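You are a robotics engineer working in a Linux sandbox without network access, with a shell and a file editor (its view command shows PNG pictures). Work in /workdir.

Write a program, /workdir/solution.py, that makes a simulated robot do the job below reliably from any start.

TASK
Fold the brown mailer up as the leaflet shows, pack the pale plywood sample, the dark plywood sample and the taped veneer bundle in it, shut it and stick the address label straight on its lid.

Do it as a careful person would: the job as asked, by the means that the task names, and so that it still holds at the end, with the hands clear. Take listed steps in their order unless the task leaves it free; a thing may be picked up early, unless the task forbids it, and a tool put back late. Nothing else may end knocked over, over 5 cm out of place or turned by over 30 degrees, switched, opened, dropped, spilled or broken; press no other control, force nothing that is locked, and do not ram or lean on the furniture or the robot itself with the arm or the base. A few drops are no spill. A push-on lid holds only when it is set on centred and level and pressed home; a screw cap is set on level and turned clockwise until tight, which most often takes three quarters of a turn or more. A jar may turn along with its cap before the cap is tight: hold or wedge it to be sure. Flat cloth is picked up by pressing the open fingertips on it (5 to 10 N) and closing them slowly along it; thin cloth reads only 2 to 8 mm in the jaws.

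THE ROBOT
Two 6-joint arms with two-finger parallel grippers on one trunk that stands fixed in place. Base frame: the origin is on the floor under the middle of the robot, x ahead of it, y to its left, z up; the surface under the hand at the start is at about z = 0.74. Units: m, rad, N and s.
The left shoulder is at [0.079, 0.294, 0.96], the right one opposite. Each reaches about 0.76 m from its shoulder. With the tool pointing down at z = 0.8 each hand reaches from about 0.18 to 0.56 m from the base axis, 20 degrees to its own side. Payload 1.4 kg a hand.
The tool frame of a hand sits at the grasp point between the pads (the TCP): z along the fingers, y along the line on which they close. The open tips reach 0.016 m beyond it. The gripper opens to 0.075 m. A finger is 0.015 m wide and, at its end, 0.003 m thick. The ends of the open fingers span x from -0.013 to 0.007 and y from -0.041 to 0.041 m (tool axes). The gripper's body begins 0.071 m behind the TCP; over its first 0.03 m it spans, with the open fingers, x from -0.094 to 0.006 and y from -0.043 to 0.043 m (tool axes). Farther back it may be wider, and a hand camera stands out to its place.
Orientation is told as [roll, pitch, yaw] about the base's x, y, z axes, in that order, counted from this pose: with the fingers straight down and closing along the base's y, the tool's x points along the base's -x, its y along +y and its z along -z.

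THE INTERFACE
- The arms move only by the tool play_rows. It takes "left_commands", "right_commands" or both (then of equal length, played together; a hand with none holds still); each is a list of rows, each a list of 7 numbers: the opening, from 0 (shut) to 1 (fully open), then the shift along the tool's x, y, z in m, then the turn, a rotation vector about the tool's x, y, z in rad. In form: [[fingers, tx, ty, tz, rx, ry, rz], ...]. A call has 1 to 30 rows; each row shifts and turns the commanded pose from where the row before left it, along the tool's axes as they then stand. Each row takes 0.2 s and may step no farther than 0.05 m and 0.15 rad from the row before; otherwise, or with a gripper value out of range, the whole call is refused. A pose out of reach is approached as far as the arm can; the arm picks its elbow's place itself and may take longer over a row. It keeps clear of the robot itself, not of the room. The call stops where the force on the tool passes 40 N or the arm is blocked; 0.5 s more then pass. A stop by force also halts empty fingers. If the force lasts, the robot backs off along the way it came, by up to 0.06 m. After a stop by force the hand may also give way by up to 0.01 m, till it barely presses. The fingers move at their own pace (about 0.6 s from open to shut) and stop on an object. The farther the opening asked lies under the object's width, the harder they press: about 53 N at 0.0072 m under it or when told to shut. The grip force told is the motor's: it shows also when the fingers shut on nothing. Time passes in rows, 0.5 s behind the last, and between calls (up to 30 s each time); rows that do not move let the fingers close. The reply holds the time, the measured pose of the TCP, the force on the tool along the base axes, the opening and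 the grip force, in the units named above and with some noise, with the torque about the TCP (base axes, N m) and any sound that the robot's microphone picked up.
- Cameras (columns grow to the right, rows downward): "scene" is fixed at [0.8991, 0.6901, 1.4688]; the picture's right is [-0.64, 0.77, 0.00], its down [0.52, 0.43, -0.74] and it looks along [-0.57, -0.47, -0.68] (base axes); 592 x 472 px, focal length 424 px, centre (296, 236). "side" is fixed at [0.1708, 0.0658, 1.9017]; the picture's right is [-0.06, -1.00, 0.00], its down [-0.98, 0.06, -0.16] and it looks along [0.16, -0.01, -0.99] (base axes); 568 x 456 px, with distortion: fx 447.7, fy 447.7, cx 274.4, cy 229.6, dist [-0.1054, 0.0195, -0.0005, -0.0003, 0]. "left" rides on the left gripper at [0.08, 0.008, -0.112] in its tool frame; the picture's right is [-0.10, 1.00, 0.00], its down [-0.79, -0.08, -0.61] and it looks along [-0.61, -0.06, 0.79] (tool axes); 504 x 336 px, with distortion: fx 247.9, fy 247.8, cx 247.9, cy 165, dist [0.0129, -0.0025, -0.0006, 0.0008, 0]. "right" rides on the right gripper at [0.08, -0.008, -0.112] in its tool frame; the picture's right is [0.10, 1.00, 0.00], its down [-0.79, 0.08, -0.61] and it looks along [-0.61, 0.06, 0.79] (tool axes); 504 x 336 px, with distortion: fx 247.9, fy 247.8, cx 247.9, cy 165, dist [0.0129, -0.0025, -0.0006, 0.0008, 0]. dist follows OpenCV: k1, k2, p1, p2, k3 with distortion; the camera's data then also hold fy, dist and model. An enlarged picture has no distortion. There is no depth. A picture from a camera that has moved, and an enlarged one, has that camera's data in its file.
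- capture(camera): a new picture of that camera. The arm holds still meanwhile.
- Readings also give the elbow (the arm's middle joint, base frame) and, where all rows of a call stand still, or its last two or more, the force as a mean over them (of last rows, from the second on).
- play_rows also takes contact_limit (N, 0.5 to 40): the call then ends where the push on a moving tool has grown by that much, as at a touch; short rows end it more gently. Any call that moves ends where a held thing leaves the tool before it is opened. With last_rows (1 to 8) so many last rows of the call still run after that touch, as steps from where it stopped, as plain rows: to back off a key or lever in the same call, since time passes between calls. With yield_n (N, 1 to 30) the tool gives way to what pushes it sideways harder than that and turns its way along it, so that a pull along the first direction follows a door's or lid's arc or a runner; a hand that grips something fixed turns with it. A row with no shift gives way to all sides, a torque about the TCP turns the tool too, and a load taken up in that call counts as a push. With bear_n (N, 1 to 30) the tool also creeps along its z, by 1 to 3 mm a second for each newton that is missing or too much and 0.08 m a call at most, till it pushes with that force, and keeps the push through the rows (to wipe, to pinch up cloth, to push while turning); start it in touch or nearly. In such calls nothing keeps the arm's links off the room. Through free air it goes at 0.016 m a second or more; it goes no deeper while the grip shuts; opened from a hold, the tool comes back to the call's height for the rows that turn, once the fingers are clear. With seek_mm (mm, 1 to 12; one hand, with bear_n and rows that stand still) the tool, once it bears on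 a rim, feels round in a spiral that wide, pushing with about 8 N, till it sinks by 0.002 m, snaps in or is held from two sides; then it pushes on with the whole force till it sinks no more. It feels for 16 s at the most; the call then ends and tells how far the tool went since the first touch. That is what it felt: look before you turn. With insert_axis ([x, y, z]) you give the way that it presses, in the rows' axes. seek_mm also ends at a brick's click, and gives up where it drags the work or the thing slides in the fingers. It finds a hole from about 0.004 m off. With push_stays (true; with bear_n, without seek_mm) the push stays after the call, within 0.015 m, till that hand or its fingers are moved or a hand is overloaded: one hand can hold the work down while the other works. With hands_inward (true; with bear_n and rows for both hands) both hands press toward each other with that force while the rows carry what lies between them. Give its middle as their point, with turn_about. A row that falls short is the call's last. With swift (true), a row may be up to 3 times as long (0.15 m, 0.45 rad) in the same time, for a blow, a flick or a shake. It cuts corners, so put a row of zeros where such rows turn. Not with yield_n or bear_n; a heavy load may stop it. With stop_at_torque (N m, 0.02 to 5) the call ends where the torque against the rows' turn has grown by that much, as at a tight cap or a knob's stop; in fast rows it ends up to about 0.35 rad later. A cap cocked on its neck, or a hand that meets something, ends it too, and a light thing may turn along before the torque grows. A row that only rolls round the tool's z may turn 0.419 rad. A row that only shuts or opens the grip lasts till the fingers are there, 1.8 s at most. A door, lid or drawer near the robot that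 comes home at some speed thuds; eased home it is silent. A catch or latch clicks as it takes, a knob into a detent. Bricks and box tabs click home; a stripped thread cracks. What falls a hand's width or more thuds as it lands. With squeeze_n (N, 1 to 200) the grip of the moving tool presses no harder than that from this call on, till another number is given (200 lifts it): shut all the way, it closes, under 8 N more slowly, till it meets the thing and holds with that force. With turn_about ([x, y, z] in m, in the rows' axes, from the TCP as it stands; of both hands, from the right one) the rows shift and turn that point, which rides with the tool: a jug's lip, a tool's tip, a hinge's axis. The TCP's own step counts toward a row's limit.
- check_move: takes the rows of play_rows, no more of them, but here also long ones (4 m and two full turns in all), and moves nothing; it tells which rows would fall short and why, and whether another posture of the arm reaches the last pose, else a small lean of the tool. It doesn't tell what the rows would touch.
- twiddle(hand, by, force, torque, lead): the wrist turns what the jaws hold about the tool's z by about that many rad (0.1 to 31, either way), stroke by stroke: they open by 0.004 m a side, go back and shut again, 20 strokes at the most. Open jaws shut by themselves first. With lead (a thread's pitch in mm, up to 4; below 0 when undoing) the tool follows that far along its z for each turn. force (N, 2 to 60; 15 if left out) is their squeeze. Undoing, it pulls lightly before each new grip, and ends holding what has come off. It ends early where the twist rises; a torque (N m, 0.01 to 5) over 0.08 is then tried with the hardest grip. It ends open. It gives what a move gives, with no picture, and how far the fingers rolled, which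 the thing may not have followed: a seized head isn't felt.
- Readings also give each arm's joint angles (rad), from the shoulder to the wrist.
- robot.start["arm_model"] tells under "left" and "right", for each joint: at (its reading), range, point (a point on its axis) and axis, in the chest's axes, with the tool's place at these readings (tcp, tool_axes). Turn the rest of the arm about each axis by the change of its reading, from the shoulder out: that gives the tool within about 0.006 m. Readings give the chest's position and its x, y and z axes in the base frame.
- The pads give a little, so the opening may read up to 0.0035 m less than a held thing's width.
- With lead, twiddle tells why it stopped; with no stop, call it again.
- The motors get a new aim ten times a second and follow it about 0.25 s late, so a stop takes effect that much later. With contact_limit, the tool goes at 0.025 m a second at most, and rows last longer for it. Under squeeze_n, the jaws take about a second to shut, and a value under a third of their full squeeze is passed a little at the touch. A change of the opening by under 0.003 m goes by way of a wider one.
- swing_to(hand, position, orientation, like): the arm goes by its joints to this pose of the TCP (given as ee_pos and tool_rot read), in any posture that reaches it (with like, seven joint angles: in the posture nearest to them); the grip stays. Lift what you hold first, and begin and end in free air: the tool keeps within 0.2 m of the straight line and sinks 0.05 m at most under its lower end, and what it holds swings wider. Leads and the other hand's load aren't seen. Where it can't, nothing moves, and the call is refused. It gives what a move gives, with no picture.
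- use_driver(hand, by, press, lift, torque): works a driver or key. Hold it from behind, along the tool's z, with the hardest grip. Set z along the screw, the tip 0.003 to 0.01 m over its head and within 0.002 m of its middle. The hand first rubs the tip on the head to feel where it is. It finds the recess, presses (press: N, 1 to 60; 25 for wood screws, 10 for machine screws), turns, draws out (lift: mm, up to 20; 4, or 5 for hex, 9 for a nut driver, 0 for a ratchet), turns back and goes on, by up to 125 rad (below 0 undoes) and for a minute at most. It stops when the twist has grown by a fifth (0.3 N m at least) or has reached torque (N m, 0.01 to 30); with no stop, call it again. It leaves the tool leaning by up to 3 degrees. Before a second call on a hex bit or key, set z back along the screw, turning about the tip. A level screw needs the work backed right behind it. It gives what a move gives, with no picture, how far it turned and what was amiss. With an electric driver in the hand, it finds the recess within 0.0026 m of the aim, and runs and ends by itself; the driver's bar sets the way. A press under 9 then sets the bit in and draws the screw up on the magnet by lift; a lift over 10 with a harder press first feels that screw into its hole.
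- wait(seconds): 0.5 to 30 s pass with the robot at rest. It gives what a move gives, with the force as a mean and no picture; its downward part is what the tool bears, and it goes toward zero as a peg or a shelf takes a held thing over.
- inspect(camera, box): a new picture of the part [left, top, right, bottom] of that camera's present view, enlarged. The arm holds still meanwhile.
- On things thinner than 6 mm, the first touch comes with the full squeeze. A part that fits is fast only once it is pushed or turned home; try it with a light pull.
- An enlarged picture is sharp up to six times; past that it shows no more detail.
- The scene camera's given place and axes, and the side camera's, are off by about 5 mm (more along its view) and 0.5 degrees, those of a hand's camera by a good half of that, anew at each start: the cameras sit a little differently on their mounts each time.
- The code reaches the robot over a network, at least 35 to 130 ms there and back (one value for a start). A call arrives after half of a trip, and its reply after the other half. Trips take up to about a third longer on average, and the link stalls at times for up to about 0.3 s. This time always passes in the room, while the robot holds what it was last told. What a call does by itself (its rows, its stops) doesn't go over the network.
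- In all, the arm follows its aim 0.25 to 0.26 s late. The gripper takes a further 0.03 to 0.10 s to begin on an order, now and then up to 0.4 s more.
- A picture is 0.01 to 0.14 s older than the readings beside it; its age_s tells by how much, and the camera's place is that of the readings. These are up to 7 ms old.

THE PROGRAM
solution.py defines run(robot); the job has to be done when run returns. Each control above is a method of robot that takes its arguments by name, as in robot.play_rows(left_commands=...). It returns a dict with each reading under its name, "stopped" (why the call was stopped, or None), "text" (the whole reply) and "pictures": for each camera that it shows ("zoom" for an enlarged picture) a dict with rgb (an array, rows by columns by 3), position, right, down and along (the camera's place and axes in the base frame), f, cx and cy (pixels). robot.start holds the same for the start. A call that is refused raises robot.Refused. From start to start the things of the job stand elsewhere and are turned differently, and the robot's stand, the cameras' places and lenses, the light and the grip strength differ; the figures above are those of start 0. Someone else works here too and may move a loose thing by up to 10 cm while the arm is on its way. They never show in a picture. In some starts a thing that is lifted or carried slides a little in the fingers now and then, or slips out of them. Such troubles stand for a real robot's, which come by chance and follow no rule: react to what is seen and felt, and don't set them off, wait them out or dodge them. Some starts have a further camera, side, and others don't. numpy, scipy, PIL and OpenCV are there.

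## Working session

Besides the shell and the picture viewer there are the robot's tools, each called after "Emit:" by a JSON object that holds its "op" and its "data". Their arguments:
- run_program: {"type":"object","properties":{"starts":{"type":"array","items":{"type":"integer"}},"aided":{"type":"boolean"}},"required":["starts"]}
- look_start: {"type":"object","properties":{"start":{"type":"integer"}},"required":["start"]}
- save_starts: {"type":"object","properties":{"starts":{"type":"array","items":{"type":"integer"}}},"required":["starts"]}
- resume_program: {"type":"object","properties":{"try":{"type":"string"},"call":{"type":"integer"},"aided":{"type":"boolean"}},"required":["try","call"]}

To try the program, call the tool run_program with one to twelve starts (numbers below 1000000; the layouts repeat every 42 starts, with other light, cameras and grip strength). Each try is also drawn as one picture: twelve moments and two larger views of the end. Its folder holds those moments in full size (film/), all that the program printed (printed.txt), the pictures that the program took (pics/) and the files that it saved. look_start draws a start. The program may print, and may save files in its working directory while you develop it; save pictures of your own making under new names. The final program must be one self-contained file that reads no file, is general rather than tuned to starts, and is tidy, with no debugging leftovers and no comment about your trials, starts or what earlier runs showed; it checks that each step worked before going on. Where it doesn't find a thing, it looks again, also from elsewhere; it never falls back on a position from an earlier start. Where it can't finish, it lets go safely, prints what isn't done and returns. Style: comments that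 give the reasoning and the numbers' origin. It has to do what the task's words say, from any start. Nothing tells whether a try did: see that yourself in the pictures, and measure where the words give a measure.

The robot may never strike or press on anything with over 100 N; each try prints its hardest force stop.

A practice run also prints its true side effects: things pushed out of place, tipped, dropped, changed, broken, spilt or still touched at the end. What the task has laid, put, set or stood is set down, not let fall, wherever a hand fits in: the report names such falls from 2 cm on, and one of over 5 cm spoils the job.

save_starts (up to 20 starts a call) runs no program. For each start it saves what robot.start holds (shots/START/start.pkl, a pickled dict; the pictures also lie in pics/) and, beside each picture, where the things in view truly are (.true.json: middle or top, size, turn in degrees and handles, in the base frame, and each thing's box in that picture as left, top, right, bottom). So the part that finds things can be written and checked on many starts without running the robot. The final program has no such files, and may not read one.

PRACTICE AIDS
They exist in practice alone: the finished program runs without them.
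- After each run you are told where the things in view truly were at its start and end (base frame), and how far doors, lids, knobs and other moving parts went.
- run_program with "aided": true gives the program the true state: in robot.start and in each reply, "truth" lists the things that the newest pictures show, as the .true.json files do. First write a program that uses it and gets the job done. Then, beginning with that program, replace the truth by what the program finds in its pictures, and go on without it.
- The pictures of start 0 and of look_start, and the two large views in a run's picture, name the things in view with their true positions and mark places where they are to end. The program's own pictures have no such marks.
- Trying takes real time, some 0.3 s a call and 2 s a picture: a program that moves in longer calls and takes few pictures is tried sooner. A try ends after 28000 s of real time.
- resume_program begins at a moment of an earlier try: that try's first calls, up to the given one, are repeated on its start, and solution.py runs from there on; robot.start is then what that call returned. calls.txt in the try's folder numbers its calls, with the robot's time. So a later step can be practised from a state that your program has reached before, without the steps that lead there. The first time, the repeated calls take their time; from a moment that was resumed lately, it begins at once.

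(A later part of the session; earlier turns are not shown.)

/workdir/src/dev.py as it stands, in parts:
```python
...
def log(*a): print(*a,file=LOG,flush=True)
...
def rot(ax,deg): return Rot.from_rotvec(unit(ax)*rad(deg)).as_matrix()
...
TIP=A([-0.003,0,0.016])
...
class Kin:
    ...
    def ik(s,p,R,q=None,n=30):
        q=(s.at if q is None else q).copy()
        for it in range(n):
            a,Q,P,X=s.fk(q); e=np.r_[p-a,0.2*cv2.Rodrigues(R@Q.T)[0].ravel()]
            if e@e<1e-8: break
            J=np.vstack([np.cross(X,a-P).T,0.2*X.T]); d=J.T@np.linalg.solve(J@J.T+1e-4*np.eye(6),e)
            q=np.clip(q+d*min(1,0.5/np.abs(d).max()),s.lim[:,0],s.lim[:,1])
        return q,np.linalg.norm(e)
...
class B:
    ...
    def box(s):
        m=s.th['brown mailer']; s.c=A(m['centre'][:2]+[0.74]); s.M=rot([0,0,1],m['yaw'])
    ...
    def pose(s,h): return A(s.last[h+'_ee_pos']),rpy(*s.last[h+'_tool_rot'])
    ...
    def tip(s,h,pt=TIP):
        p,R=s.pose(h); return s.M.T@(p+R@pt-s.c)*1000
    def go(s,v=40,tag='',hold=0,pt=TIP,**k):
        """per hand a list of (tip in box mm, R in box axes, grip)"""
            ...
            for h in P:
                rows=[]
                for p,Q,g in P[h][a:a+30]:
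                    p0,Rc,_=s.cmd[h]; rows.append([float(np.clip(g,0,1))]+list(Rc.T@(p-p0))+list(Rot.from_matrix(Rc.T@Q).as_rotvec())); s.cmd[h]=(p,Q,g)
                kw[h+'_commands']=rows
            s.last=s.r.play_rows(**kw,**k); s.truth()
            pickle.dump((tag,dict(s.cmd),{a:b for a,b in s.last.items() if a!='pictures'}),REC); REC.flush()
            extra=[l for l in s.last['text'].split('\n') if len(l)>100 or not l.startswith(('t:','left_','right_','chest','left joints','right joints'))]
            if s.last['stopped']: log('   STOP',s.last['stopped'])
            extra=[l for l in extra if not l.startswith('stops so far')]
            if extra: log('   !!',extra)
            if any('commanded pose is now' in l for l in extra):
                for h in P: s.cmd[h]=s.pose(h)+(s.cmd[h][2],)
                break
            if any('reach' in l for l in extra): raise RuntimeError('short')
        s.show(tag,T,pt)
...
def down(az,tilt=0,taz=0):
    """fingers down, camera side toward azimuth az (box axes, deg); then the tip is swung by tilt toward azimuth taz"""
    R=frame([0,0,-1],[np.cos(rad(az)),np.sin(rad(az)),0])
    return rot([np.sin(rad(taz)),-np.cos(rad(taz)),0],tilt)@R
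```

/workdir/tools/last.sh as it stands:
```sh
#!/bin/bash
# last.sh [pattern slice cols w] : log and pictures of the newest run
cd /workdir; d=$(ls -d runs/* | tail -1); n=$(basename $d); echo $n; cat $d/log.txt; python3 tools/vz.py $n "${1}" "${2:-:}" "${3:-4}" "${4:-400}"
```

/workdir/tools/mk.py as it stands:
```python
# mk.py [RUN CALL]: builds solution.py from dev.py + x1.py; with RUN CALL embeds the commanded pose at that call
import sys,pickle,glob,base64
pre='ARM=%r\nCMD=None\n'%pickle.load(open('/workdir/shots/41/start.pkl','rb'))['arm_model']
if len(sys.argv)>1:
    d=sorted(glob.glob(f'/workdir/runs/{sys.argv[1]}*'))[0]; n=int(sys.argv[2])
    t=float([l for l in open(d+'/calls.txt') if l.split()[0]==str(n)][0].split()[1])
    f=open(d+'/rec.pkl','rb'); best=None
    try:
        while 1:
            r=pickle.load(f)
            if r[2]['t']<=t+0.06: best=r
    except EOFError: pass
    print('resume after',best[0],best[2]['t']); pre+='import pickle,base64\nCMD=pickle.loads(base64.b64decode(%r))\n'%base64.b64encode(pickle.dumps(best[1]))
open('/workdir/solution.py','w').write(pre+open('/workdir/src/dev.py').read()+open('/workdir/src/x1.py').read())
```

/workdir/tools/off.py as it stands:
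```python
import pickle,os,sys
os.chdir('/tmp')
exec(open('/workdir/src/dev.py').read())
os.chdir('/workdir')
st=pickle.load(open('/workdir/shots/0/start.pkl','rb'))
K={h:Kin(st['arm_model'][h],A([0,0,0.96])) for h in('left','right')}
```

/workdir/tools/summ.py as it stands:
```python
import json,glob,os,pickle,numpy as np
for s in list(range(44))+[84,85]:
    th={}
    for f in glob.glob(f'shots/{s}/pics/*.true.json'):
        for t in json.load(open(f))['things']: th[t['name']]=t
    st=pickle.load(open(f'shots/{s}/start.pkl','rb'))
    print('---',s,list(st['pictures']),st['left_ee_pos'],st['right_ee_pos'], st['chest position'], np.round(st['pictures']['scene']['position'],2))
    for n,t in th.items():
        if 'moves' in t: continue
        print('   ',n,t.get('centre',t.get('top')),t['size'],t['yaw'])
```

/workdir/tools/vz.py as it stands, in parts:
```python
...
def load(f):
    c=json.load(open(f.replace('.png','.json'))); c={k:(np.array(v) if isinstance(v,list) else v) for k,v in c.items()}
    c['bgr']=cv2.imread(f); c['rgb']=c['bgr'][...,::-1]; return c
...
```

```bash
cd /workdir
cat > /tmp/t.py <<'E'
exec(open('/workdir/tools/off.py').read())
M=rot([0,0,1],-90)
def RR(t,be): return rot([1,0,0],-t)@down(0,be,180)
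for cx in (0.33,0.37,0.462):
  c=A([cx,0,0.74])
  for x in (60,0):
    o=[]
    for be in (0,15,30,45,60):
        q=None; last=None
        for a in range(90,181,5):
            r=45;p=c+M@A([x,-61.5-r*np.cos(rad(a)),r*np.sin(rad(a))])/1000; R=M@RR(a-90,be)
            q,e=K['right'].ik(p-R@TIP,R,q)
            if e>1e-3: break
            last=a
        o.append((be,last))
    print(cx,x,o)
E
python3 /tmp/t.py; python3 tools/summ.py | head -50
```

```text
0.33 60 [(0, 130), (15, 135), (30, 145), (45, 150), (60, 160)]
0.33 0 [(0, 120), (15, 135), (30, 145), (45, 155), (60, 170)]
0.37 60 [(0, 120), (15, 130), (30, 135), (45, 145), (60, 155)]
0.37 0 [(0, 115), (15, 125), (30, 135), (45, 145), (60, 160)]
0.462 60 [(0, 105), (15, 115), (30, 120), (45, 130), (60, 135)]
0.462 0 [(0, 100), (15, 110), (30, 120), (45, 130), (60, 140)]
--- 0 ['scene', 'right', 'left', 'side'] [0.3472, 0.1861, 0.9561] [0.3207, -0.0901, 0.9564] [-0.0001, -0.0, 0.96] [0.9  0.69 1.47]
    brown mailer [0.357, -0.001, 0.741] [0.206, 0.123, 0.003] -69.0
    pale plywood sample [0.334, 0.464, 0.749] [0.1, 0.048, 0.018] 77.0
    brown mailer inside [0.361, 0.001, 0.743] [0.162, 0.096] -69.0
    dark plywood sample [0.476, 0.33, 0.749] [0.1, 0.048, 0.018] -155.0
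    taped veneer bundle [0.26, -0.249, 0.749] [0.101, 0.048, 0.018] -9.0
    address label [0.382, -0.344, 0.815] [0.066, 0.09, 0.0] -123.0
--- 1 ['scene', 'right', 'left', 'side'] [0.3098, 0.2457, 0.9929] [0.2661, -0.0656, 1.0005] [0.0002, 0.0001, 0.9599] [ 0.16 -0.71  1.43]
    brown mailer [0.419, 0.118, 0.741] [0.206, 0.123, 0.003] 160.0
    pale plywood sample [0.266, 0.405, 0.749] [0.1, 0.048, 0.018] 127.0
    brown mailer inside [0.418, 0.115, 0.743] [0.162, 0.096] 160.0
    dark plywood sample [0.612, 0.439, 0.749] [0.1, 0.048, 0.018] -114.0
    taped veneer bundle [0.43, -0.291, 0.749] [0.101, 0.048, 0.018] 15.0
    address label [0.573, -0.235, 0.815] [0.066, 0.09, 0.0] -53.0
--- 2 ['scene', 'right', 'left', 'side'] [0.3225, 0.2267, 0.9558] [0.2983, -0.3964, 0.9538] [0.0001, 0.0, 0.9599] [0.06 0.89 1.51]
    brown mailer [0.379, 0.147, 0.741] [0.206, 0.123, 0.003] -125.0
    pale plywood sample [0.293, 0.505, 0.749] [0.1, 0.048, 0.018] -111.0
    brown mailer inside [0.382, 0.145, 0.743] [0.162, 0.096] -125.0
    dark plywood sample [0.538, 0.403, 0.749] [0.1, 0.048, 0.018] -56.0
    taped veneer bundle [0.368, -0.26, 0.749] [0.101, 0.048, 0.018] -161.0
    address label [0.535, -0.213, 0.815] [0.066, 0.09, 0.0] -81.0
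--- 3 ['scene', 'right', 'left', 'side'] [0.3079, 0.1319, 1.0044] [0.3054, -0.1334, 0.9864] [-0.0001, 0.0, 0.9598] [-0.34  0.8   1.59]
    brown mailer [0.421, 0.058, 0.741] [0.206, 0.123, 0.003] -110.0
    pale plywood sample [0.432, 0.393, 0.749] [0.1, 0.048, 0.018] 18.0
    brown mailer inside [0.425, 0.057, 0.743] [0.162, 0.096] -110.0
    dark plywood sample [0.627, 0.249, 0.749] [0.1, 0.048, 0.018] -138.0
    taped veneer bundle [0.456, -0.226, 0.749] [0.101, 0.048, 0.018] -31.0
    address label [0.426, -0.408, 0.815] [0.066, 0.09, 0.0] -64.0
--- 4 ['scene', 'right', 'left', 'side'] [0.3062, 0.247, 0.9551] [0.2699, -0.0344, 0.957] [0.0, 0.0001, 0.9599] [0.09 0.85 1.96]
    brown mailer [0.322, 0.089, 0.741] [0.206, 0.123, 0.003] -105.0
    pale plywood sample [0.249, 0.47, 0.749] [0.1, 0.048, 0.018] -109.0
    brown mailer inside [0.326, 0.088, 0.743] [0.162, 0.096] -105.0
    dark plywood sample [0.434, 0.461, 0.749] [0.1, 0.048, 0.018] 38.0
    taped veneer bundle [0.294, -0.247, 0.749] [0.101, 0.048, 0.018] 131.0
    address label [0.515, -0.251, 0.815] [0.066, 0.09, 0.0] -56.0
--- 5 ['scene', 'right', 'left', 'side'] [0.3462, 0.1883, 0.9566] [0.262, -0.074, 0.9962] [0.0, 0.0, 0.9599] [ 0.09 -0.74  1.46]
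    brown mailer [0.513, 0.09, 0.741] [0.206, 0.123, 0.003] 146.0
    pale plywood sample [0.33, 0.344, 0.749] [0.1, 0.048, 0.018] 159.0
    brown mailer inside [0.511, 0.086, 0.743] [0.162, 0.096] 146.0
    dark plywood sample [0.494, 0.38, 0.749] [0.1, 0.048, 0.018] 36.0
    taped veneer bundle [0.368, -0.365, 0.749] [0.101, 0.048, 0.018] -10.0
    address label [0.641, -0.166, 0.815] [0.066, 0.09, 0.0] -98.0
--- 6 ['scene', 'right', 'left', 'side'] [0.3125, 0.24, 0.9551] [0.2959, -0.4047, 0.9529] [-0.0, -0.0001, 0.96] [-0.24  0.72  1.41]
    brown mailer [0.47, 0.152, 0.741] [0.206, 0.123, 0.003] -179.0
    pale plywood sample [0.347, 0.494, 0.749] [0.1, 0.048, 0.018] 139.0
    brown mailer inside [0.47, 0.148, 0.743] [0.162, 0.096] -179.0
    dark plywood sample [0.55, 0.467, 0.749] [0.1, 0.048, 0.018] -157.0
    taped veneer bundle [0.325, -0.322, 0.749] [0.101, 0.048, 0.018] 160.0
    address label [0.508, -0.25, 0.815] [0.066, 0.09, 0.0] -90.0
    label feeder [0.546, -0.25, 0.777] [0.12, 0.118, 0.075] -90.0Traceback (most recent call last):
  File "/workdir/tools/summ.py", line 10, in <module>
    print('   ',n,t.get('centre',t.get('top')),t['size'],t['yaw'])
    ~~~~~^^^^^^^^^^^^^^^^^^^^^^^^^^^^^^^^^^^^^^^^^^^^^^^^^^^^^^^^^
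BrokenPipeError: [Errno 32] Broken pipe
```

```bash
cd /workdir; cat > src/x1.py <<'E'
def run(robot):
    b=B(robot); b.box(); x=55
    def RR(t,be=15): return rot([1,0,0],-t)@down(0,be,180)
    b.go(right=([x,-91,100],RR(-3),1),left=([-250,-80,200],down(240),0),tag='above')
    yc=-88
    for i in range(4):
        b.box()
        b.go(right=([x,yc,25],RR(-3),1),tag='above')
        b.go(right=([x,yc,3],RR(-3),1,[0,0,-3]),v=8,tag='touch'); z=b.tip('right')[2]
        b.go(right=([x,yc,z],RR(-3),1,[0,0,-22]),v=20,tag='press')
        b.go(right=([x,yc,z],RR(-3),0.6,[0,0,-22]),hold=1,squeeze_n=12,tag='close')
        o=b.last['right_opening']; pA=TIP+A([0,-o/2-0.0015,0]); a=b.tip('right',pA)
        th=24 if b.ang['fw']<4 else 34
        b.go(right=(a,RR(1),0.6,[0,0,-22]),pt=pA,v=6,tag='shift')
        b.go(right=[(a,RR(t),0.6,[0,0,-22]) for t in np.linspace(4,th,4)],pt=pA,v=6,tag='tilt')
        b.go(right=[(a,RR(th),0.6,[0,0,-3]),(a+[0,5,10],RR(th),1),([x,-60,60],RR(0),1)],pt=pA,v=25,tag='off')
        if b.ang['fw']>15: break
    else: return
    b.box(); f0=b.ang['fw']; be=20
    def wall(a,r,off=0): c,s_=np.cos(rad(a)),np.sin(rad(a)); return A([x,-61.5-r*c-off*s_,1.5+r*s_-off*c])
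    pB=TIP+A([0,0.015,0])
    b.go(right=([x,-140,45],RR(-35,be),0.4),pt=pB,squeeze_n=200,tag='above')
    b.go(right=([x,-115,8],RR(-35,be),0.4),pt=pB,v=8,tag='under')
    b.go(right=(wall(f0+8,40),RR(-35,be),0.2),v=8,tag='fork')
    b.go(right=(wall(45,40),RR(-35,be),0.0),v=8,hold=1,tag='fork'); log(b.last['right_grasp_force'])
    if b.last['right_opening']>0.008 or b.ang['fw']<30: return
    def sync():
        b.box(); p=b.tip('right'); return p[0],np.hypot(p[1]+61.5,p[2]-1.5)
    x,r=sync(); a0=55
    b.go(right=(wall(70,r),RR(-20,be),0),v=10,tag='70')
    b.c=A([0.35,-0.02,0.74])
    b.go(right=(wall(70,r),RR(-20,be),0),v=20,tag='drag'); a0=70; be=30
    for top in (90,115,135,148):
        b.go(right=[(wall(a,r),RR(a-90,be),0,[0,0,-5]) for a in np.linspace(a0,top,4)],v=10,tag=f'top{top}'); log(b.last['right_wrist_torque'])
        a0=top*0.66-8
        b.go(right=[(wall(a,r),RR(a-90,be),0) for a in np.linspace(top,a0+8,4)],v=10,tag=f'back')
        b.go(right=(wall(a0,r),RR(a0-90,be),0.7),v=10,hold=2,tag=f'open')
        b.box(); a0=max(b.ang['fw'],65); r=38; x=55; be=30 if top<120 else 42
        b.go(right=(wall(a0,r),RR(a0-90,be),0.7),v=8,tag='centre')
        b.go(right=(wall(a0,r),RR(a0-90,be),0.0),v=8,hold=2,tag='grip'); x,r=sync()
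E
python3 - <<'E'
s=open('/workdir/src/dev.py').read()
s=s.replace("""                for h in P: s.cmd[h]=s.pose(h)+(s.cmd[h][2],)
                break""","""                for h in P: s.cmd[h]=s.pose(h)+(s.cmd[h][2],)
                if 'held thing' in s.last['stopped']: return s.go(v=v,tag=tag,hold=hold,pt=pt,**{h:w[-1] for h,w in T.items()},**k)
                break""")
s=s.replace("            if s.last['stopped']: log('   STOP',s.last['stopped'])\n","")
open('/workdir/src/dev.py','w').write(s)
E
python3 tools/mk.py
```

```text
(no output)
```

Emit:
{"op": "run_program", "data": {"starts": [41], "aided": true}}

```text
start 41: the program crashed; ended at 51 s after 24 calls; force stops 0; side effects: none; picture: runs/026_start41/film.png
truly, at the start (base frame, m): brown mailer middle [0.462, -0.021, 0.741], turned -88.0 degrees; pale plywood sample middle [0.571, 0.234, 0.749], turned 124.0 degrees; brown mailer inside top [0.466, -0.02, 0.743], turned -88.0 degrees; dark plywood sample middle [0.401, 0.331, 0.749], turned 1.0 degrees; taped veneer bundle middle [0.371, -0.337, 0.749], turned 48.0 degrees; address label middle [0.66, -0.33, 0.815], turned -74.0 degrees; brown mailer left front ear middle [0.367, 0.104, 0.741], turned to -0.0 degrees (shut 90.0, open 0.0); brown mailer front wall middle [0.369, -0.023, 0.741], turned to 0.0 degrees (shut 90.0, open 0.0); brown mailer left outer wall middle [0.458, 0.114, 0.741], turned to 0.0 degrees (shut 90.0, open 0.0); brown mailer left wall top middle [0.457, 0.149, 0.741], turned to 0.0 degrees (shut 90.0, open 0.0); brown mailer left inner wall middle [0.456, 0.184, 0.741], turned to 0.0 degrees (shut 90.0, open 0.0); brown mailer right front ear middle [0.374, -0.15, 0.741], turned to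 -0.0 degrees (shut 90.0, open 0.0); brown mailer left back ear middle [0.55, 0.109, 0.741], turned to 0.0 degrees (shut 90.0, open 0.0); brown mailer right outer wall middle [0.466, -0.155, 0.741], turned to 0.0 degrees (shut 90.0, open 0.0); brown mailer right wall top middle [0.467, -0.19, 0.741], turned to 0.0 degrees (shut 90.0, open 0.0); brown mailer right inner wall middle [0.468, -0.225, 0.741], turned to 0.0 degrees (shut 90.0, open 0.0)
truly, at the end (base frame, m): brown mailer middle [0.367, -0.026, 0.742], turned -94.0 degrees; pale plywood sample middle [0.583, 0.241, 0.749], turned 133.0 degrees; brown mailer inside top [0.371, -0.026, 0.743], turned -94.0 degrees; dark plywood sample middle [0.401, 0.331, 0.749], turned 1.0 degrees; taped veneer bundle middle [0.371, -0.337, 0.749], turned 48.0 degrees; address label middle [0.66, -0.33, 0.815], turned -74.0 degrees; brown mailer right front ear middle [0.271, -0.147, 0.757], turned to -1.2 degrees (shut 90.0, open 0.0); brown mailer front wall middle [0.279, -0.02, 0.758], turned to 31.9 degrees (shut 90.0, open 0.0); brown mailer right outer wall middle [0.358, -0.161, 0.742], turned to 0.4 degrees (shut 90.0, open 0.0); brown mailer right wall top middle [0.355, -0.196, 0.742], turned to 0.0 degrees (shut 90.0, open 0.0); brown mailer right inner wall middle [0.353, -0.23, 0.742], turned to -0.0 degrees (shut 90.0, open 0.0); brown mailer left front ear middle [0.289, 0.107, 0.757], turned to -0.0 degrees (shut 90.0, open 0.0); brown mailer right back ear middle [0.45, -0.159, 0.742], turned to 1.3 degrees (shut 90.0, open 0.0); brown mailer back wall middle [0.46, -0.032, 0.741], turned to -0.0 degrees (shut 90.0, open 0.0); brown mailer left inner wall middle [0.381, 0.178, 0.742], turned to 0.0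 degrees (shut 90.0, open 0.0); brown mailer left wall top middle [0.379, 0.143, 0.742], turned to 0.0 degrees (shut 90.0, open 0.0)
truly, parts that move: brown mailer left front ear turns from 90 (shut) to 0 (open) degrees: -0 at the start, -0 to -0 on the way, -0 at the end; brown mailer front wall turns from 90 (shut) to 0 (open) degrees: 0 at the start, 0 to 66.1 on the way, 31.9 at the end; brown mailer left outer wall turns from 90 (shut) to 0 (open) degrees: 0 at the start, -0.2 to 0.2 on the way, -0 at the end; brown mailer left wall top turns from 90 (shut) to 0 (open) degrees: 0 at the start, 0 to 0 on the way, 0 at the end; brown mailer left inner wall turns from 90 (shut) to 0 (open) degrees: 0 at the start, 0 to 0 on the way, 0 at the end; brown mailer right front ear turns from 90 (shut) to 0 (open) degrees: -0 at the start, -1.2 to -0 on the way, -1.2 at the end; brown mailer left back ear turns from 90 (shut) to 0 (open) degrees: 0 at the start, 0 to 0 on the way, 0 at the end; brown mailer right outer wall turns from 90 (shut) to 0 (open) degrees: 0 at the start, -0.4 to 0.8 on the way, 0.4 at the end
Traceback (most recent call last):
  File "solution.py", line 154, in run
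    b.go(right=(wall(a0,r),RR(a0-90,be),0.7),v=10,hold=2,tag=f'open')
    ~~~~^^^^^^^^^^^^^^^^^^^^^^^^^^^^^^^^^^^^^^^^^^^^^^^^^^^^^^^^^^^^^
  File "solution.py", line 100, in go
    if any('reach' in l for l in extra): raise RuntimeError('short')
                                         ^^^^^^^^^^^^^^^^^^^^^^^^^^^
RuntimeError: short
```

```bash
cd /workdir; tools/last.sh '' : 3 500 | cut -c1-230 | grep -v -e '^above' -e '^touch' -e '^press'
```

```text
026_start41
close t=12.5 R [ 59.  -93.8   2. ] d[-31.4  48.5  40.7] F[-1.2 -0.7 20.3] o67.9 box[-0. -2.  2.]-89/0 
shift t=14.0 R [ 59.5 -59.9   2.5] d[-37.   67.6  48.7] F[-1.6 -1.9 21.2] o67.8 box[-0. -2.  2.]-89/0 fw=2
tilt t=17.4 R [ 59.4 -54.9   1.1] d[-14.3  10.4  54.3] F[ 0.2 -1.9 20.5] o66.0 box[-0. -2.  1.]-89/0 fw=27
off t=19.3 R [ 54.1 -59.5  57.8] d[-0.9  0.5 -2.2] F[-1.1  1.9  0.6] o74.8 box[0. 0. 2.]-88/0 fw=8
close t=28.6 R [ 59.3 -93.8   1.9] d[-31.1  48.5  40.2] F[-1.5  1.2 21.6] o67.5 box[-0. -1.  2.]-89/0 fw=7
shift t=30.0 R [ 60.2 -60.    2.2] d[-36.4  67.5  48.4] F[-1.9 -0.5 21.2] o67.2 box[-0. -1.  2.]-89/0 fw=10
tilt t=34.0 R [ 61.4 -56.7  -1.3] d[ -4.6 -15.7  64.5] F[ 0.1 -3.2 20.4] o59.1 box[0. 0. 1.]-89/0 fw=41
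off t=36.4 R [ 54.5 -59.1  57.3] d[-0.5  0.9 -2.7] F[-0.9  3.2 -0.3] o74.8 box[0. 2. 2.]-89/0 fw=17
under t=39.7 R [  55.7 -117.3   10.1] d[ 0.7 -2.3  2.1] F[ 0.5 -0.7  1.7] o30.1 box[0. 0. 2.]-89/0 fw=17
fork t=41.0 R [  55.3 -100.2   19.3] d[ 0.3 -2.3  1.1] F[ 0.9 -1.7  1.7] o15.3 box[-1.  8.  2.]-88/1 fw=17
fork t=42.2 R [ 49.6 -84.6  34.3] d[-5.4  5.2  4.5] F[-0.2 -1.6 -0.7] o7.1 box[ 1. 23.  2.]-92/0 fw=34
14.3
70 t=43.6 R [ 49.2 -75.9  60.4] d[-4.5  4.2  7.9] F[ 0.6 -2.4  1.3] o7.1 box[-3. 21. 12.]-94/7 bw=5 fw=41
drag t=45.5 R [ 48.7 -69.6  57.1] d[-5.1 10.5  4.5] F[-0.9  3.  -0.5] o7.2 box[ 4. 34. 10.]-96/7 bw=5 fw=40
top90 t=47.5 R [ 62.8 -62.6  51.2] d[-4.6  9.7  6.7] F[ 0.9 -2.6  4.1] o7.7 box[10. 22.  2.]-93/0 fw=66 rbe=1 rfe=-1 row=1
[-0.21, -0.28, 0.05]
back t=49.9 R [ 53.8 -86.1  50. ] d[0.1 3.1 1.7] F[ 0.9 -0.2  2.3] o5.7 box[ 5. 17.  5.]-94/2 bw=2 fw=44 rbe=1 rfe=-1
   !! ["right hand out of reach, approached as far as the arm can: row 1 (row 1: the arm would meet the robot's body; short by 0.007 m and 0.105 rad)"]
0Traceback (most recent call last):
  File "/workdir/tools/vz.py", line 29, in <module>
    print(len(fs)); sheet(fs,'/workdir/view/s.png',cols,w,int(w*0.8))
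                    ~~~~~^^^^^^^^^^^^^^^^^^^^^^^^^^^^^^^^^^^^^^^^^^^^
  File "/workdir/tools/vz.py", line 20, in sheet
    cv2.imwrite(out,np.vstack([np.hstack(ims[i:i+cols]) for i in range(0,len(ims),cols)]))
                    ~~~~~~~~~^^^^^^^^^^^^^^^^^^^^^^^^^^^^^^^^^^^^^^^^^^^^^^^^^^^^^^^^^^^^
    return _nx.concatenate(arrs, 0, dtype=dtype, casting=casting)
           ~~~~~~~~~~~~~~~^^^^^^^^^^^^^^^^^^^^^^^^^^^^^^^^^^^^^^^
ValueError: need at least one array to concatenate
```

```bash
cd /workdir; cat > tools/rec.py <<'E'
import pickle,glob,sys
def rec(run):
    f=open(sorted(glob.glob(f'/workdir/runs/{run}*'))[0]+'/rec.pkl','rb'); o=[]
    try:
        while 1: o.append(pickle.load(f))
    except EOFError: return o
E
python3 - <<'E'
import sys; sys.path.insert(0,'/workdir/tools')
from rec import rec
for run in ('025','026'):
  for t,c,r in rec(run)[15:27]: print(run,t,r['t'],round(c['right'][2],2),r['right_opening'],r['right_grasp_force'])
print(rec('026')[19][2]['text'][:1500])
E
```

```text
025 above 38.2 0.4 0.0298 0.1
025 under 40.2 0.4 0.0298 0.4
025 fork 41.5 0.2 0.0185 0.5
025 fork 42.7 0.0 0.0025 53.4
025 fork 43.7 0.0 0.0025 52.6
025 top70 46.0 0.0 0.0025 52.9
025 back 49.0 0.6 0.0449 0.1
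025 fork 50.3 0.0 0.0026 53.0
025 top90 53.1 0.0 0.0025 53.8
025 back 56.1 0.6 0.0446 0.0
025 fork 57.2 0.0 0.0021 53.0
025 top110 60.6 0.0 0.0021 52.5
026 above 37.9 0.4 0.0301 0.0
026 under 39.7 0.4 0.0301 0.0
026 fork 41.0 0.2 0.0153 1.3
026 fork 42.2 0.0 0.0071 14.3
026 70 43.6 0.0 0.0071 14.0
026 drag 45.5 0.0 0.0072 15.2
026 top90 47.5 0.0 0.0077 18.5
026 back 49.9 0.0 0.0057 5.7
026 open 51.2 0.7 0.0523 0.1
t: 43.6
left_ee_pos: [0.3704, 0.2264, 0.9545]
left_tool_rot: [-0.002, 0.004, -0.483]
left_force: [0.8, 0.4, -0.1]
left_wrist_torque: [0.01, 0.01, 0.01]
left_opening: 0.0
left_grasp_force: 40.5
left_joint angles: [0.262, 0.351, 0.0, 1.513, 1.283, 1.571, -0.22]
left_elbow: [0.1681, 0.272, 1.2076]
right_ee_pos: [0.404, -0.0769, 0.8133]
right_tool_rot: [-0.413, -0.333, 1.695]
right_force: [-2.4, -0.5, 1.3]
right_wrist_torque: [-0.06, -0.29, 0.01]
right_opening: 0.0071
right_grasp_force: 14.0
right_joint angles: [0.639, 0.396, 0.0, 2.143, 0.08, 1.508, -0.969]
right_elbow: [0.1581, -0.2255, 1.2032]
right joints allow a turn about the tool's z of: [3.142, -1.047]
chest position: [0.0, 0.0, 0.9599]
chest axes: [[1.0, 0.0, 0.0], [0.0, 1.0, 0.0], [0.0, 0.0, 1.0]]
```

```bash
cd /workdir
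python3 - <<'E'
s=open('/workdir/src/x1.py').read()
s=s.replace("pt=pB,squeeze_n=200,tag='above'","pt=pB,squeeze_n=48,tag='above'")
s=s.replace("    if b.last['right_opening']>0.008 or","    b.go(right=(wall(52,42),RR(-35,be),0.0),v=8,hold=6,tag='fork'); log(b.last['right_grasp_force'])\n    if b.last['right_opening']>0.008 or")
s=s.replace("""    b.c=A([0.35,-0.02,0.74])
    b.go(right=(wall(70,r),RR(-20,be),0),v=20,tag='drag'); a0=70; be=30
""","""    a0=70; be=30
""")
s=s.replace("""        b.go(right=[(wall(a,r),RR(a-90,be),0,[0,0,-5])""","""        if top>100: b.c=A([0.34,-0.02,0.74]); b.M=rot([0,0,1],-90); b.go(right=(wall(a0+10,r),RR(a0-80,be),0),v=20,tag='drag'); a0+=10
        b.go(right=[(wall(a,r),RR(a-90,be),0,[0,0,-5])""")
s=s.replace("""        b.go(right=[(wall(a,r),RR(a-90,be),0) for a in np.linspace(top,a0+8,4)],v=10,tag=f'back')
        b.go(right=(wall(a0,r),RR(a0-90,be),0.7),v=10,hold=2,tag=f'open')
""","""        b.go(right=[(wall(a,r),RR(a-90,be),0) for a in np.linspace(top,a0+12,4)],v=10,tag=f'back')
        b.go(right=(wall(a0+6,r),RR(a0+12-90,be),0.8),v=10,hold=4,tag=f'open')
""").replace("max(b.ang['fw'],65)","max(b.ang['fw']+8,60)").replace("v=8,hold=2,tag='grip'","v=8,hold=6,tag='grip'")
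open('/workdir/src/x1.py','w').write(s)
E
python3 tools/mk.py; sed -i 's/print(len(fs)); sheet/print(len(fs)); fs and sheet/' tools/vz.py
```

```text
(no output)
```

Emit:
{"op": "run_program", "data": {"starts": [41], "aided": true}}

```text
start 41: the program ran to its end; ended at 92 s after 44 calls; force stops 0; side effects: sample box front is still touched; picture: runs/027_start41/film.png
truly, at the start (base frame, m): brown mailer middle [0.462, -0.021, 0.741], turned -88.0 degrees; pale plywood sample middle [0.571, 0.234, 0.749], turned 124.0 degrees; brown mailer inside top [0.466, -0.02, 0.743], turned -88.0 degrees; dark plywood sample middle [0.401, 0.331, 0.749], turned 1.0 degrees; taped veneer bundle middle [0.371, -0.337, 0.749], turned 48.0 degrees; address label middle [0.66, -0.33, 0.815], turned -74.0 degrees; brown mailer left front ear middle [0.367, 0.104, 0.741], turned to -0.0 degrees (shut 90.0, open 0.0); brown mailer front wall middle [0.369, -0.023, 0.741], turned to 0.0 degrees (shut 90.0, open 0.0); brown mailer left outer wall middle [0.458, 0.114, 0.741], turned to 0.0 degrees (shut 90.0, open 0.0); brown mailer left wall top middle [0.457, 0.149, 0.741], turned to 0.0 degrees (shut 90.0, open 0.0); brown mailer left inner wall middle [0.456, 0.184, 0.741], turned to 0.0 degrees (shut 90.0, open 0.0); brown mailer right front ear middle [0.374, -0.15, 0.741], turned to -0.0 degrees (shut 90.0, open 0.0); brown mailer left back ear middle [0.55, 0.109, 0.741], turned to 0.0 degrees (shut 90.0, open 0.0); brown mailer right outer wall middle [0.466, -0.155, 0.741], turned to 0.0 degrees (shut 90.0, open 0.0); brown mailer right wall top middle [0.467, -0.19, 0.741], turned to 0.0 degrees (shut 90.0, open 0.0); brown mailer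 right inner wall middle [0.468, -0.225, 0.741], turned to 0.0 degrees (shut 90.0, open 0.0)
truly, at the end (base frame, m): brown mailer middle [0.346, -0.021, 0.742], turned -93.0 degrees; pale plywood sample middle [0.587, 0.245, 0.749], turned 138.0 degrees; brown mailer inside top [0.35, -0.022, 0.743], turned -93.0 degrees; dark plywood sample middle [0.401, 0.331, 0.749], turned 1.0 degrees; taped veneer bundle middle [0.371, -0.337, 0.749], turned 48.0 degrees; address label middle [0.66, -0.33, 0.815], turned -74.0 degrees; brown mailer right front ear middle [0.274, -0.145, 0.772], turned to -0.9 degrees (shut 90.0, open 0.0); brown mailer front wall middle [0.282, -0.018, 0.773], turned to 86.7 degrees (shut 90.0, open 0.0); brown mailer right outer wall middle [0.337, -0.156, 0.742], turned to 0.1 degrees (shut 90.0, open 0.0); brown mailer right wall top middle [0.335, -0.191, 0.742], turned to 0.1 degrees (shut 90.0, open 0.0); brown mailer right inner wall middle [0.333, -0.225, 0.742], turned to 0.0 degrees (shut 90.0, open 0.0); brown mailer right back ear middle [0.429, -0.154, 0.742], turned to 1.0 degrees (shut 90.0, open 0.0); brown mailer back wall middle [0.439, -0.027, 0.742], turned to -0.0 degrees (shut 90.0, open 0.0); brown mailer left front ear middle [0.29, 0.11, 0.772], turned to -0.9 degrees (shut 90.0, open 0.0); brown mailer left inner wall middle [0.358, 0.182, 0.742], turned to 0.0 degrees (shut 90.0, open 0.0); brown mailer left outer wall middle [0.354, 0.113, 0.742], turned to -0.0 degrees (shut 90.0, open 0.0)
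truly, parts that move: brown mailer left front ear turns from 90 (shut) to 0 (open) degrees: -0 at the start, -5.8 to -0 on the way, -0.9 at the end; brown mailer front wall turns from 90 (shut) to 0 (open) degrees: 0 at the start, 0 to 141.1 on the way, 86.7 at the end; brown mailer left outer wall turns from 90 (shut) to 0 (open) degrees: 0 at the start, -0.2 to 0.9 on the way, -0 at the end; brown mailer left wall top turns from 90 (shut) to 0 (open) degrees: 0 at the start, 0 to 0 on the way, -0 at the end; brown mailer left inner wall turns from 90 (shut) to 0 (open) degrees: 0 at the start, 0 to 0 on the way, 0 at the end; brown mailer right front ear turns from 90 (shut) to 0 (open) degrees: -0 at the start, -6.2 to -0 on the way, -0.9 at the end; brown mailer left back ear turns from 90 (shut) to 0 (open) degrees: 0 at the start, 0 to 0 on the way, 0 at the end; brown mailer right outer wall turns from 90 (shut) to 0 (open) degrees: 0 at the start, 0 to 2.9 on the way, 0.1 at the end
```

```bash
cd /workdir; tools/last.sh '' : 3 500 | cut -c1-230 | grep -v -e '^above' -e '^touch' -e '^press' -e '^shift' -e '^close'
```

```text
027_start41
tilt t=17.4 R [ 59.6 -54.9   1. ] d[-14.1  10.4  54.2] F[ 0.1 -2.2 21.1] o66.0 box[-0. -2.  1.]-89/0 fw=27
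off t=19.5 R [ 55.  -60.2  57. ] d[-0.  -0.2 -3. ] F[-1.4  3.3  0.1] o74.8 box[-0. -1.  2.]-89/0 fw=7
tilt t=34.4 R [ 60.  -56.7  -1.1] d[ -5.9 -15.5  64.2] F[-0.6 -3.2 20.3] o59.2 box[0. 0. 1.]-89/0 fw=42 row=1
off t=36.8 R [ 55.2 -59.8  57.9] d[ 0.2  0.2 -2.1] F[-0.8  2.9  0.4] o74.8 box[0. 0. 2.]-89/0 fw=16 row=1
under t=40.1 R [  55.9 -117.5   10.4] d[ 0.9 -2.5  2.4] F[ 0.2 -1.6  1.6] o29.8 box[0. 0. 2.]-89/0 fw=16 row=1
fork t=40.9 R [  54.8 -100.2   19.6] d[-0.2 -2.2  1.7] F[ 0.1 -1.3  1.4] o15.0 box[-1.  8.  2.]-88/1 fw=17
fork t=42.1 R [ 49.6 -84.7  34.5] d[-5.4  5.1  4.7] F[ 0.5 -1.1  0.8] o6.8 box[-1. 22.  2.]-92/0 fw=34 row=1
15.1
fork t=44.1 R [ 50.  -84.1  37.9] d[-5.   3.3  3.3] F[-0.6 -0.8 -0.4] o6.8 box[-1. 22.  3.]-92/2 bw=2 fw=34 row=1
13.8
70 t=45.4 R [ 50.3 -74.7  62.4] d[-5.8  5.8  8.8] F[ 0.6 -2.9  0.7] o6.7 box[-2. 22. 13.]-94/8 bw=6 fw=41
top90 t=47.8 R [ 60.5 -63.2  52.7] d[-6.8 10.5 11.6] F[-0.1 -2.   2.2] o7.6 box[ 2. 17.  7.]-92/3 fw=69 rbe=3 rfe=-2 row=3
[-0.19, -0.27, 0.08]
back t=50.2 R [ 56.9 -82.9  50.4] d[ 0.8  3.4 -0.7] F[-0.8 -0.3  1.1] o5.4 box[ 4. 13.  6.]-92/2 bw=1 fw=49 rbe=2 rfe=-2 row=1
open t=51.8 R [ 57.4 -90.7  46.6] d[ 1.3  0.7 -1.6] F[-0.5  1.6  0. ] o60.1 box[ 5. 13.  2.]-92/0 fw=34 rbe=1 rfe=-2
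centre t=53.7 R [ 54.6 -82.5  36.1] d[-0.4 -2.   1.7] F[ 0.  -1.   0.7] o53.0 box[0. 0. 2.]-92/0 fw=34 rbe=1 rfe=-2
grip t=56.0 R [ 46.  -66.7  52.7] d[-9.  13.8 18.3] F[-0.9  1.3  1.7] o2.3 box[-4. 25.  4.]-93/1 bw=1 fw=56 rbe=1 rfe=-1
drag t=58.3 R [ 43.7 -69.4  65.1] d[-7.8 12.2  8.2] F[0.2 1.4 0.7] o2.3 box[-2. 17.  7.]-93/4 bw=4 fw=63 rbe=1 rfe=-1
top115 t=61.5 R [ 49.3 -30.9  51. ] d[-9.2  3.5  8. ] F[ 1.7 -1.9  2.3] o2.3 box[-4. 11.  2.]-91/0 fw=113 low=1 rbe=1 rfe=-1
[0.33, -0.17, -0.07]
back t=63.8 R [ 47.7 -68.6  61.4] d[-3.7  3.2  1.9] F[ 0.2  0.2 -0.9] o2.3 box[-1.  4.  4.]-91/2 bw=2 fw=78 low=1 rbe=1 rfe=-1
open t=65.3 R [ 50.9 -77.5  57.2] d[-0.6  0.4 -1. ] F[-0.5  1.1  0.5] o60.1 box[0. 4. 2.]-91/0 fw=57 rbe=1 rfe=-1
centre t=67.0 R [ 52.7 -76.8  37.5] d[-2.3  0.7  1.6] F[1.8 1.  0.8] o52.4 box[0. 0. 2.]-91/0 fw=57 rbe=1 rfe=-1
grip t=69.2 R [ 51.8 -74.1  39.3] d[-3.2  3.4  3.3] F[ 1.   1.4 -0.4] o2.5 box[1. 5. 2.]-92/0 fw=66 rbe=1 rfe=-1
drag t=70.2 R [ 49.5 -68.2  42.8] d[-2.7  3.9  1.3] F[ 0.1 -0.5  0. ] o2.5 box[-1.  6.  3.]-93/1 fw=75 rbe=1 rfe=-1
top135 t=73.2 R [ 51.1 -29.4  27.2] d[-5.4 -5.  14.9] F[ 1.6 -3.3  2.7] o2.5 box[-6.  8.  1.]-91/0 fw=134 rbe=1 rfe=-1
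[0.16, -0.1, 0.02]
back t=75.5 R [ 50.5 -56.3  42.1] d[-1.8  2.9 -0.7] F[-1.5  2.1 -0.3] o2.5 box[-2.  4.  2.]-92/1 bw=1 fw=94 rbe=1 rfe=-1
open t=77.1 R [ 51.7 -63.8  41.1] d[-0.5 -0.2 -1.7] F[-0.2  2.4 -0.9] o60.0 box[-1.  5.  2.]-92/0 fw=69 rbe=1 rfe=-1
centre t=78.3 R [ 54.8 -68.4  37.3] d[-0.2  1.3 -1.3] F[-0.9  1.4 -1. ] o52.0 box[0. 0. 2.]-92/0 fw=69 rbe=1 rfe=-1
grip t=80.7 R [ 52.7 -66.7  39.1] d[-2.3  3.1  0.5] F[-0.3  1.  -0.3] o2.3 box[-1.  3.  2.]-93/0 fw=79 rbe=1 rfe=-1
drag t=81.7 R [ 54.4 -61.   41.4] d[-0.6  2.2  1.7] F[ 0.7 -2.8  1.5] o2.1 box[1. 3. 4.]-92/2 bw=1 fw=87 rbe=1 rfe=-1
top148 t=84.7 R [ 51.3 -23.7  27.1] d[-8.9  0.6 27.2] F[ 0.7 -5.1  9.6] o2.2 box[-8. 12.  6.]-91/4 bw=4 fw=141 lfe=-6 rbe=1 rfe=-6
[-0.02, -0.79, 0.14]
back t=87.1 R [ 53.4 -50.4  38.2] d[-1.5  3.4 -0.9] F[-0.2  3.4 -1.9] o2.1 box[0. 5. 3.]-92/1 bw=1 fw=102 lfe=-1 rbe=1 rfe=-1
open t=88.7 R [ 54.7 -57.2  38.1] d[-0.2  0.6 -1.6] F[-0.1  1.  -0.9] o60.7 box[0. 5. 1.]-92/0 fw=77 lfe=-1 rbe=1 rfe=-1
centre t=89.8 R [ 54.2 -65.   38.2] d[-0.8  0.  -1.1] F[-0.3  2.2 -2.5] o52.5 box[0. 0. 1.]-92/0 fw=77 lfe=-1 rbe=1 rfe=-1
grip t=92.2 R [ 53.7 -64.2  38.8] d[-1.3  0.8 -0.6] F[-1.   1.3  0.4] o2.3 box[1. 1. 2.]-93/0 fw=87 lfe=-1 rbe=1 rfe=-1
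0
```

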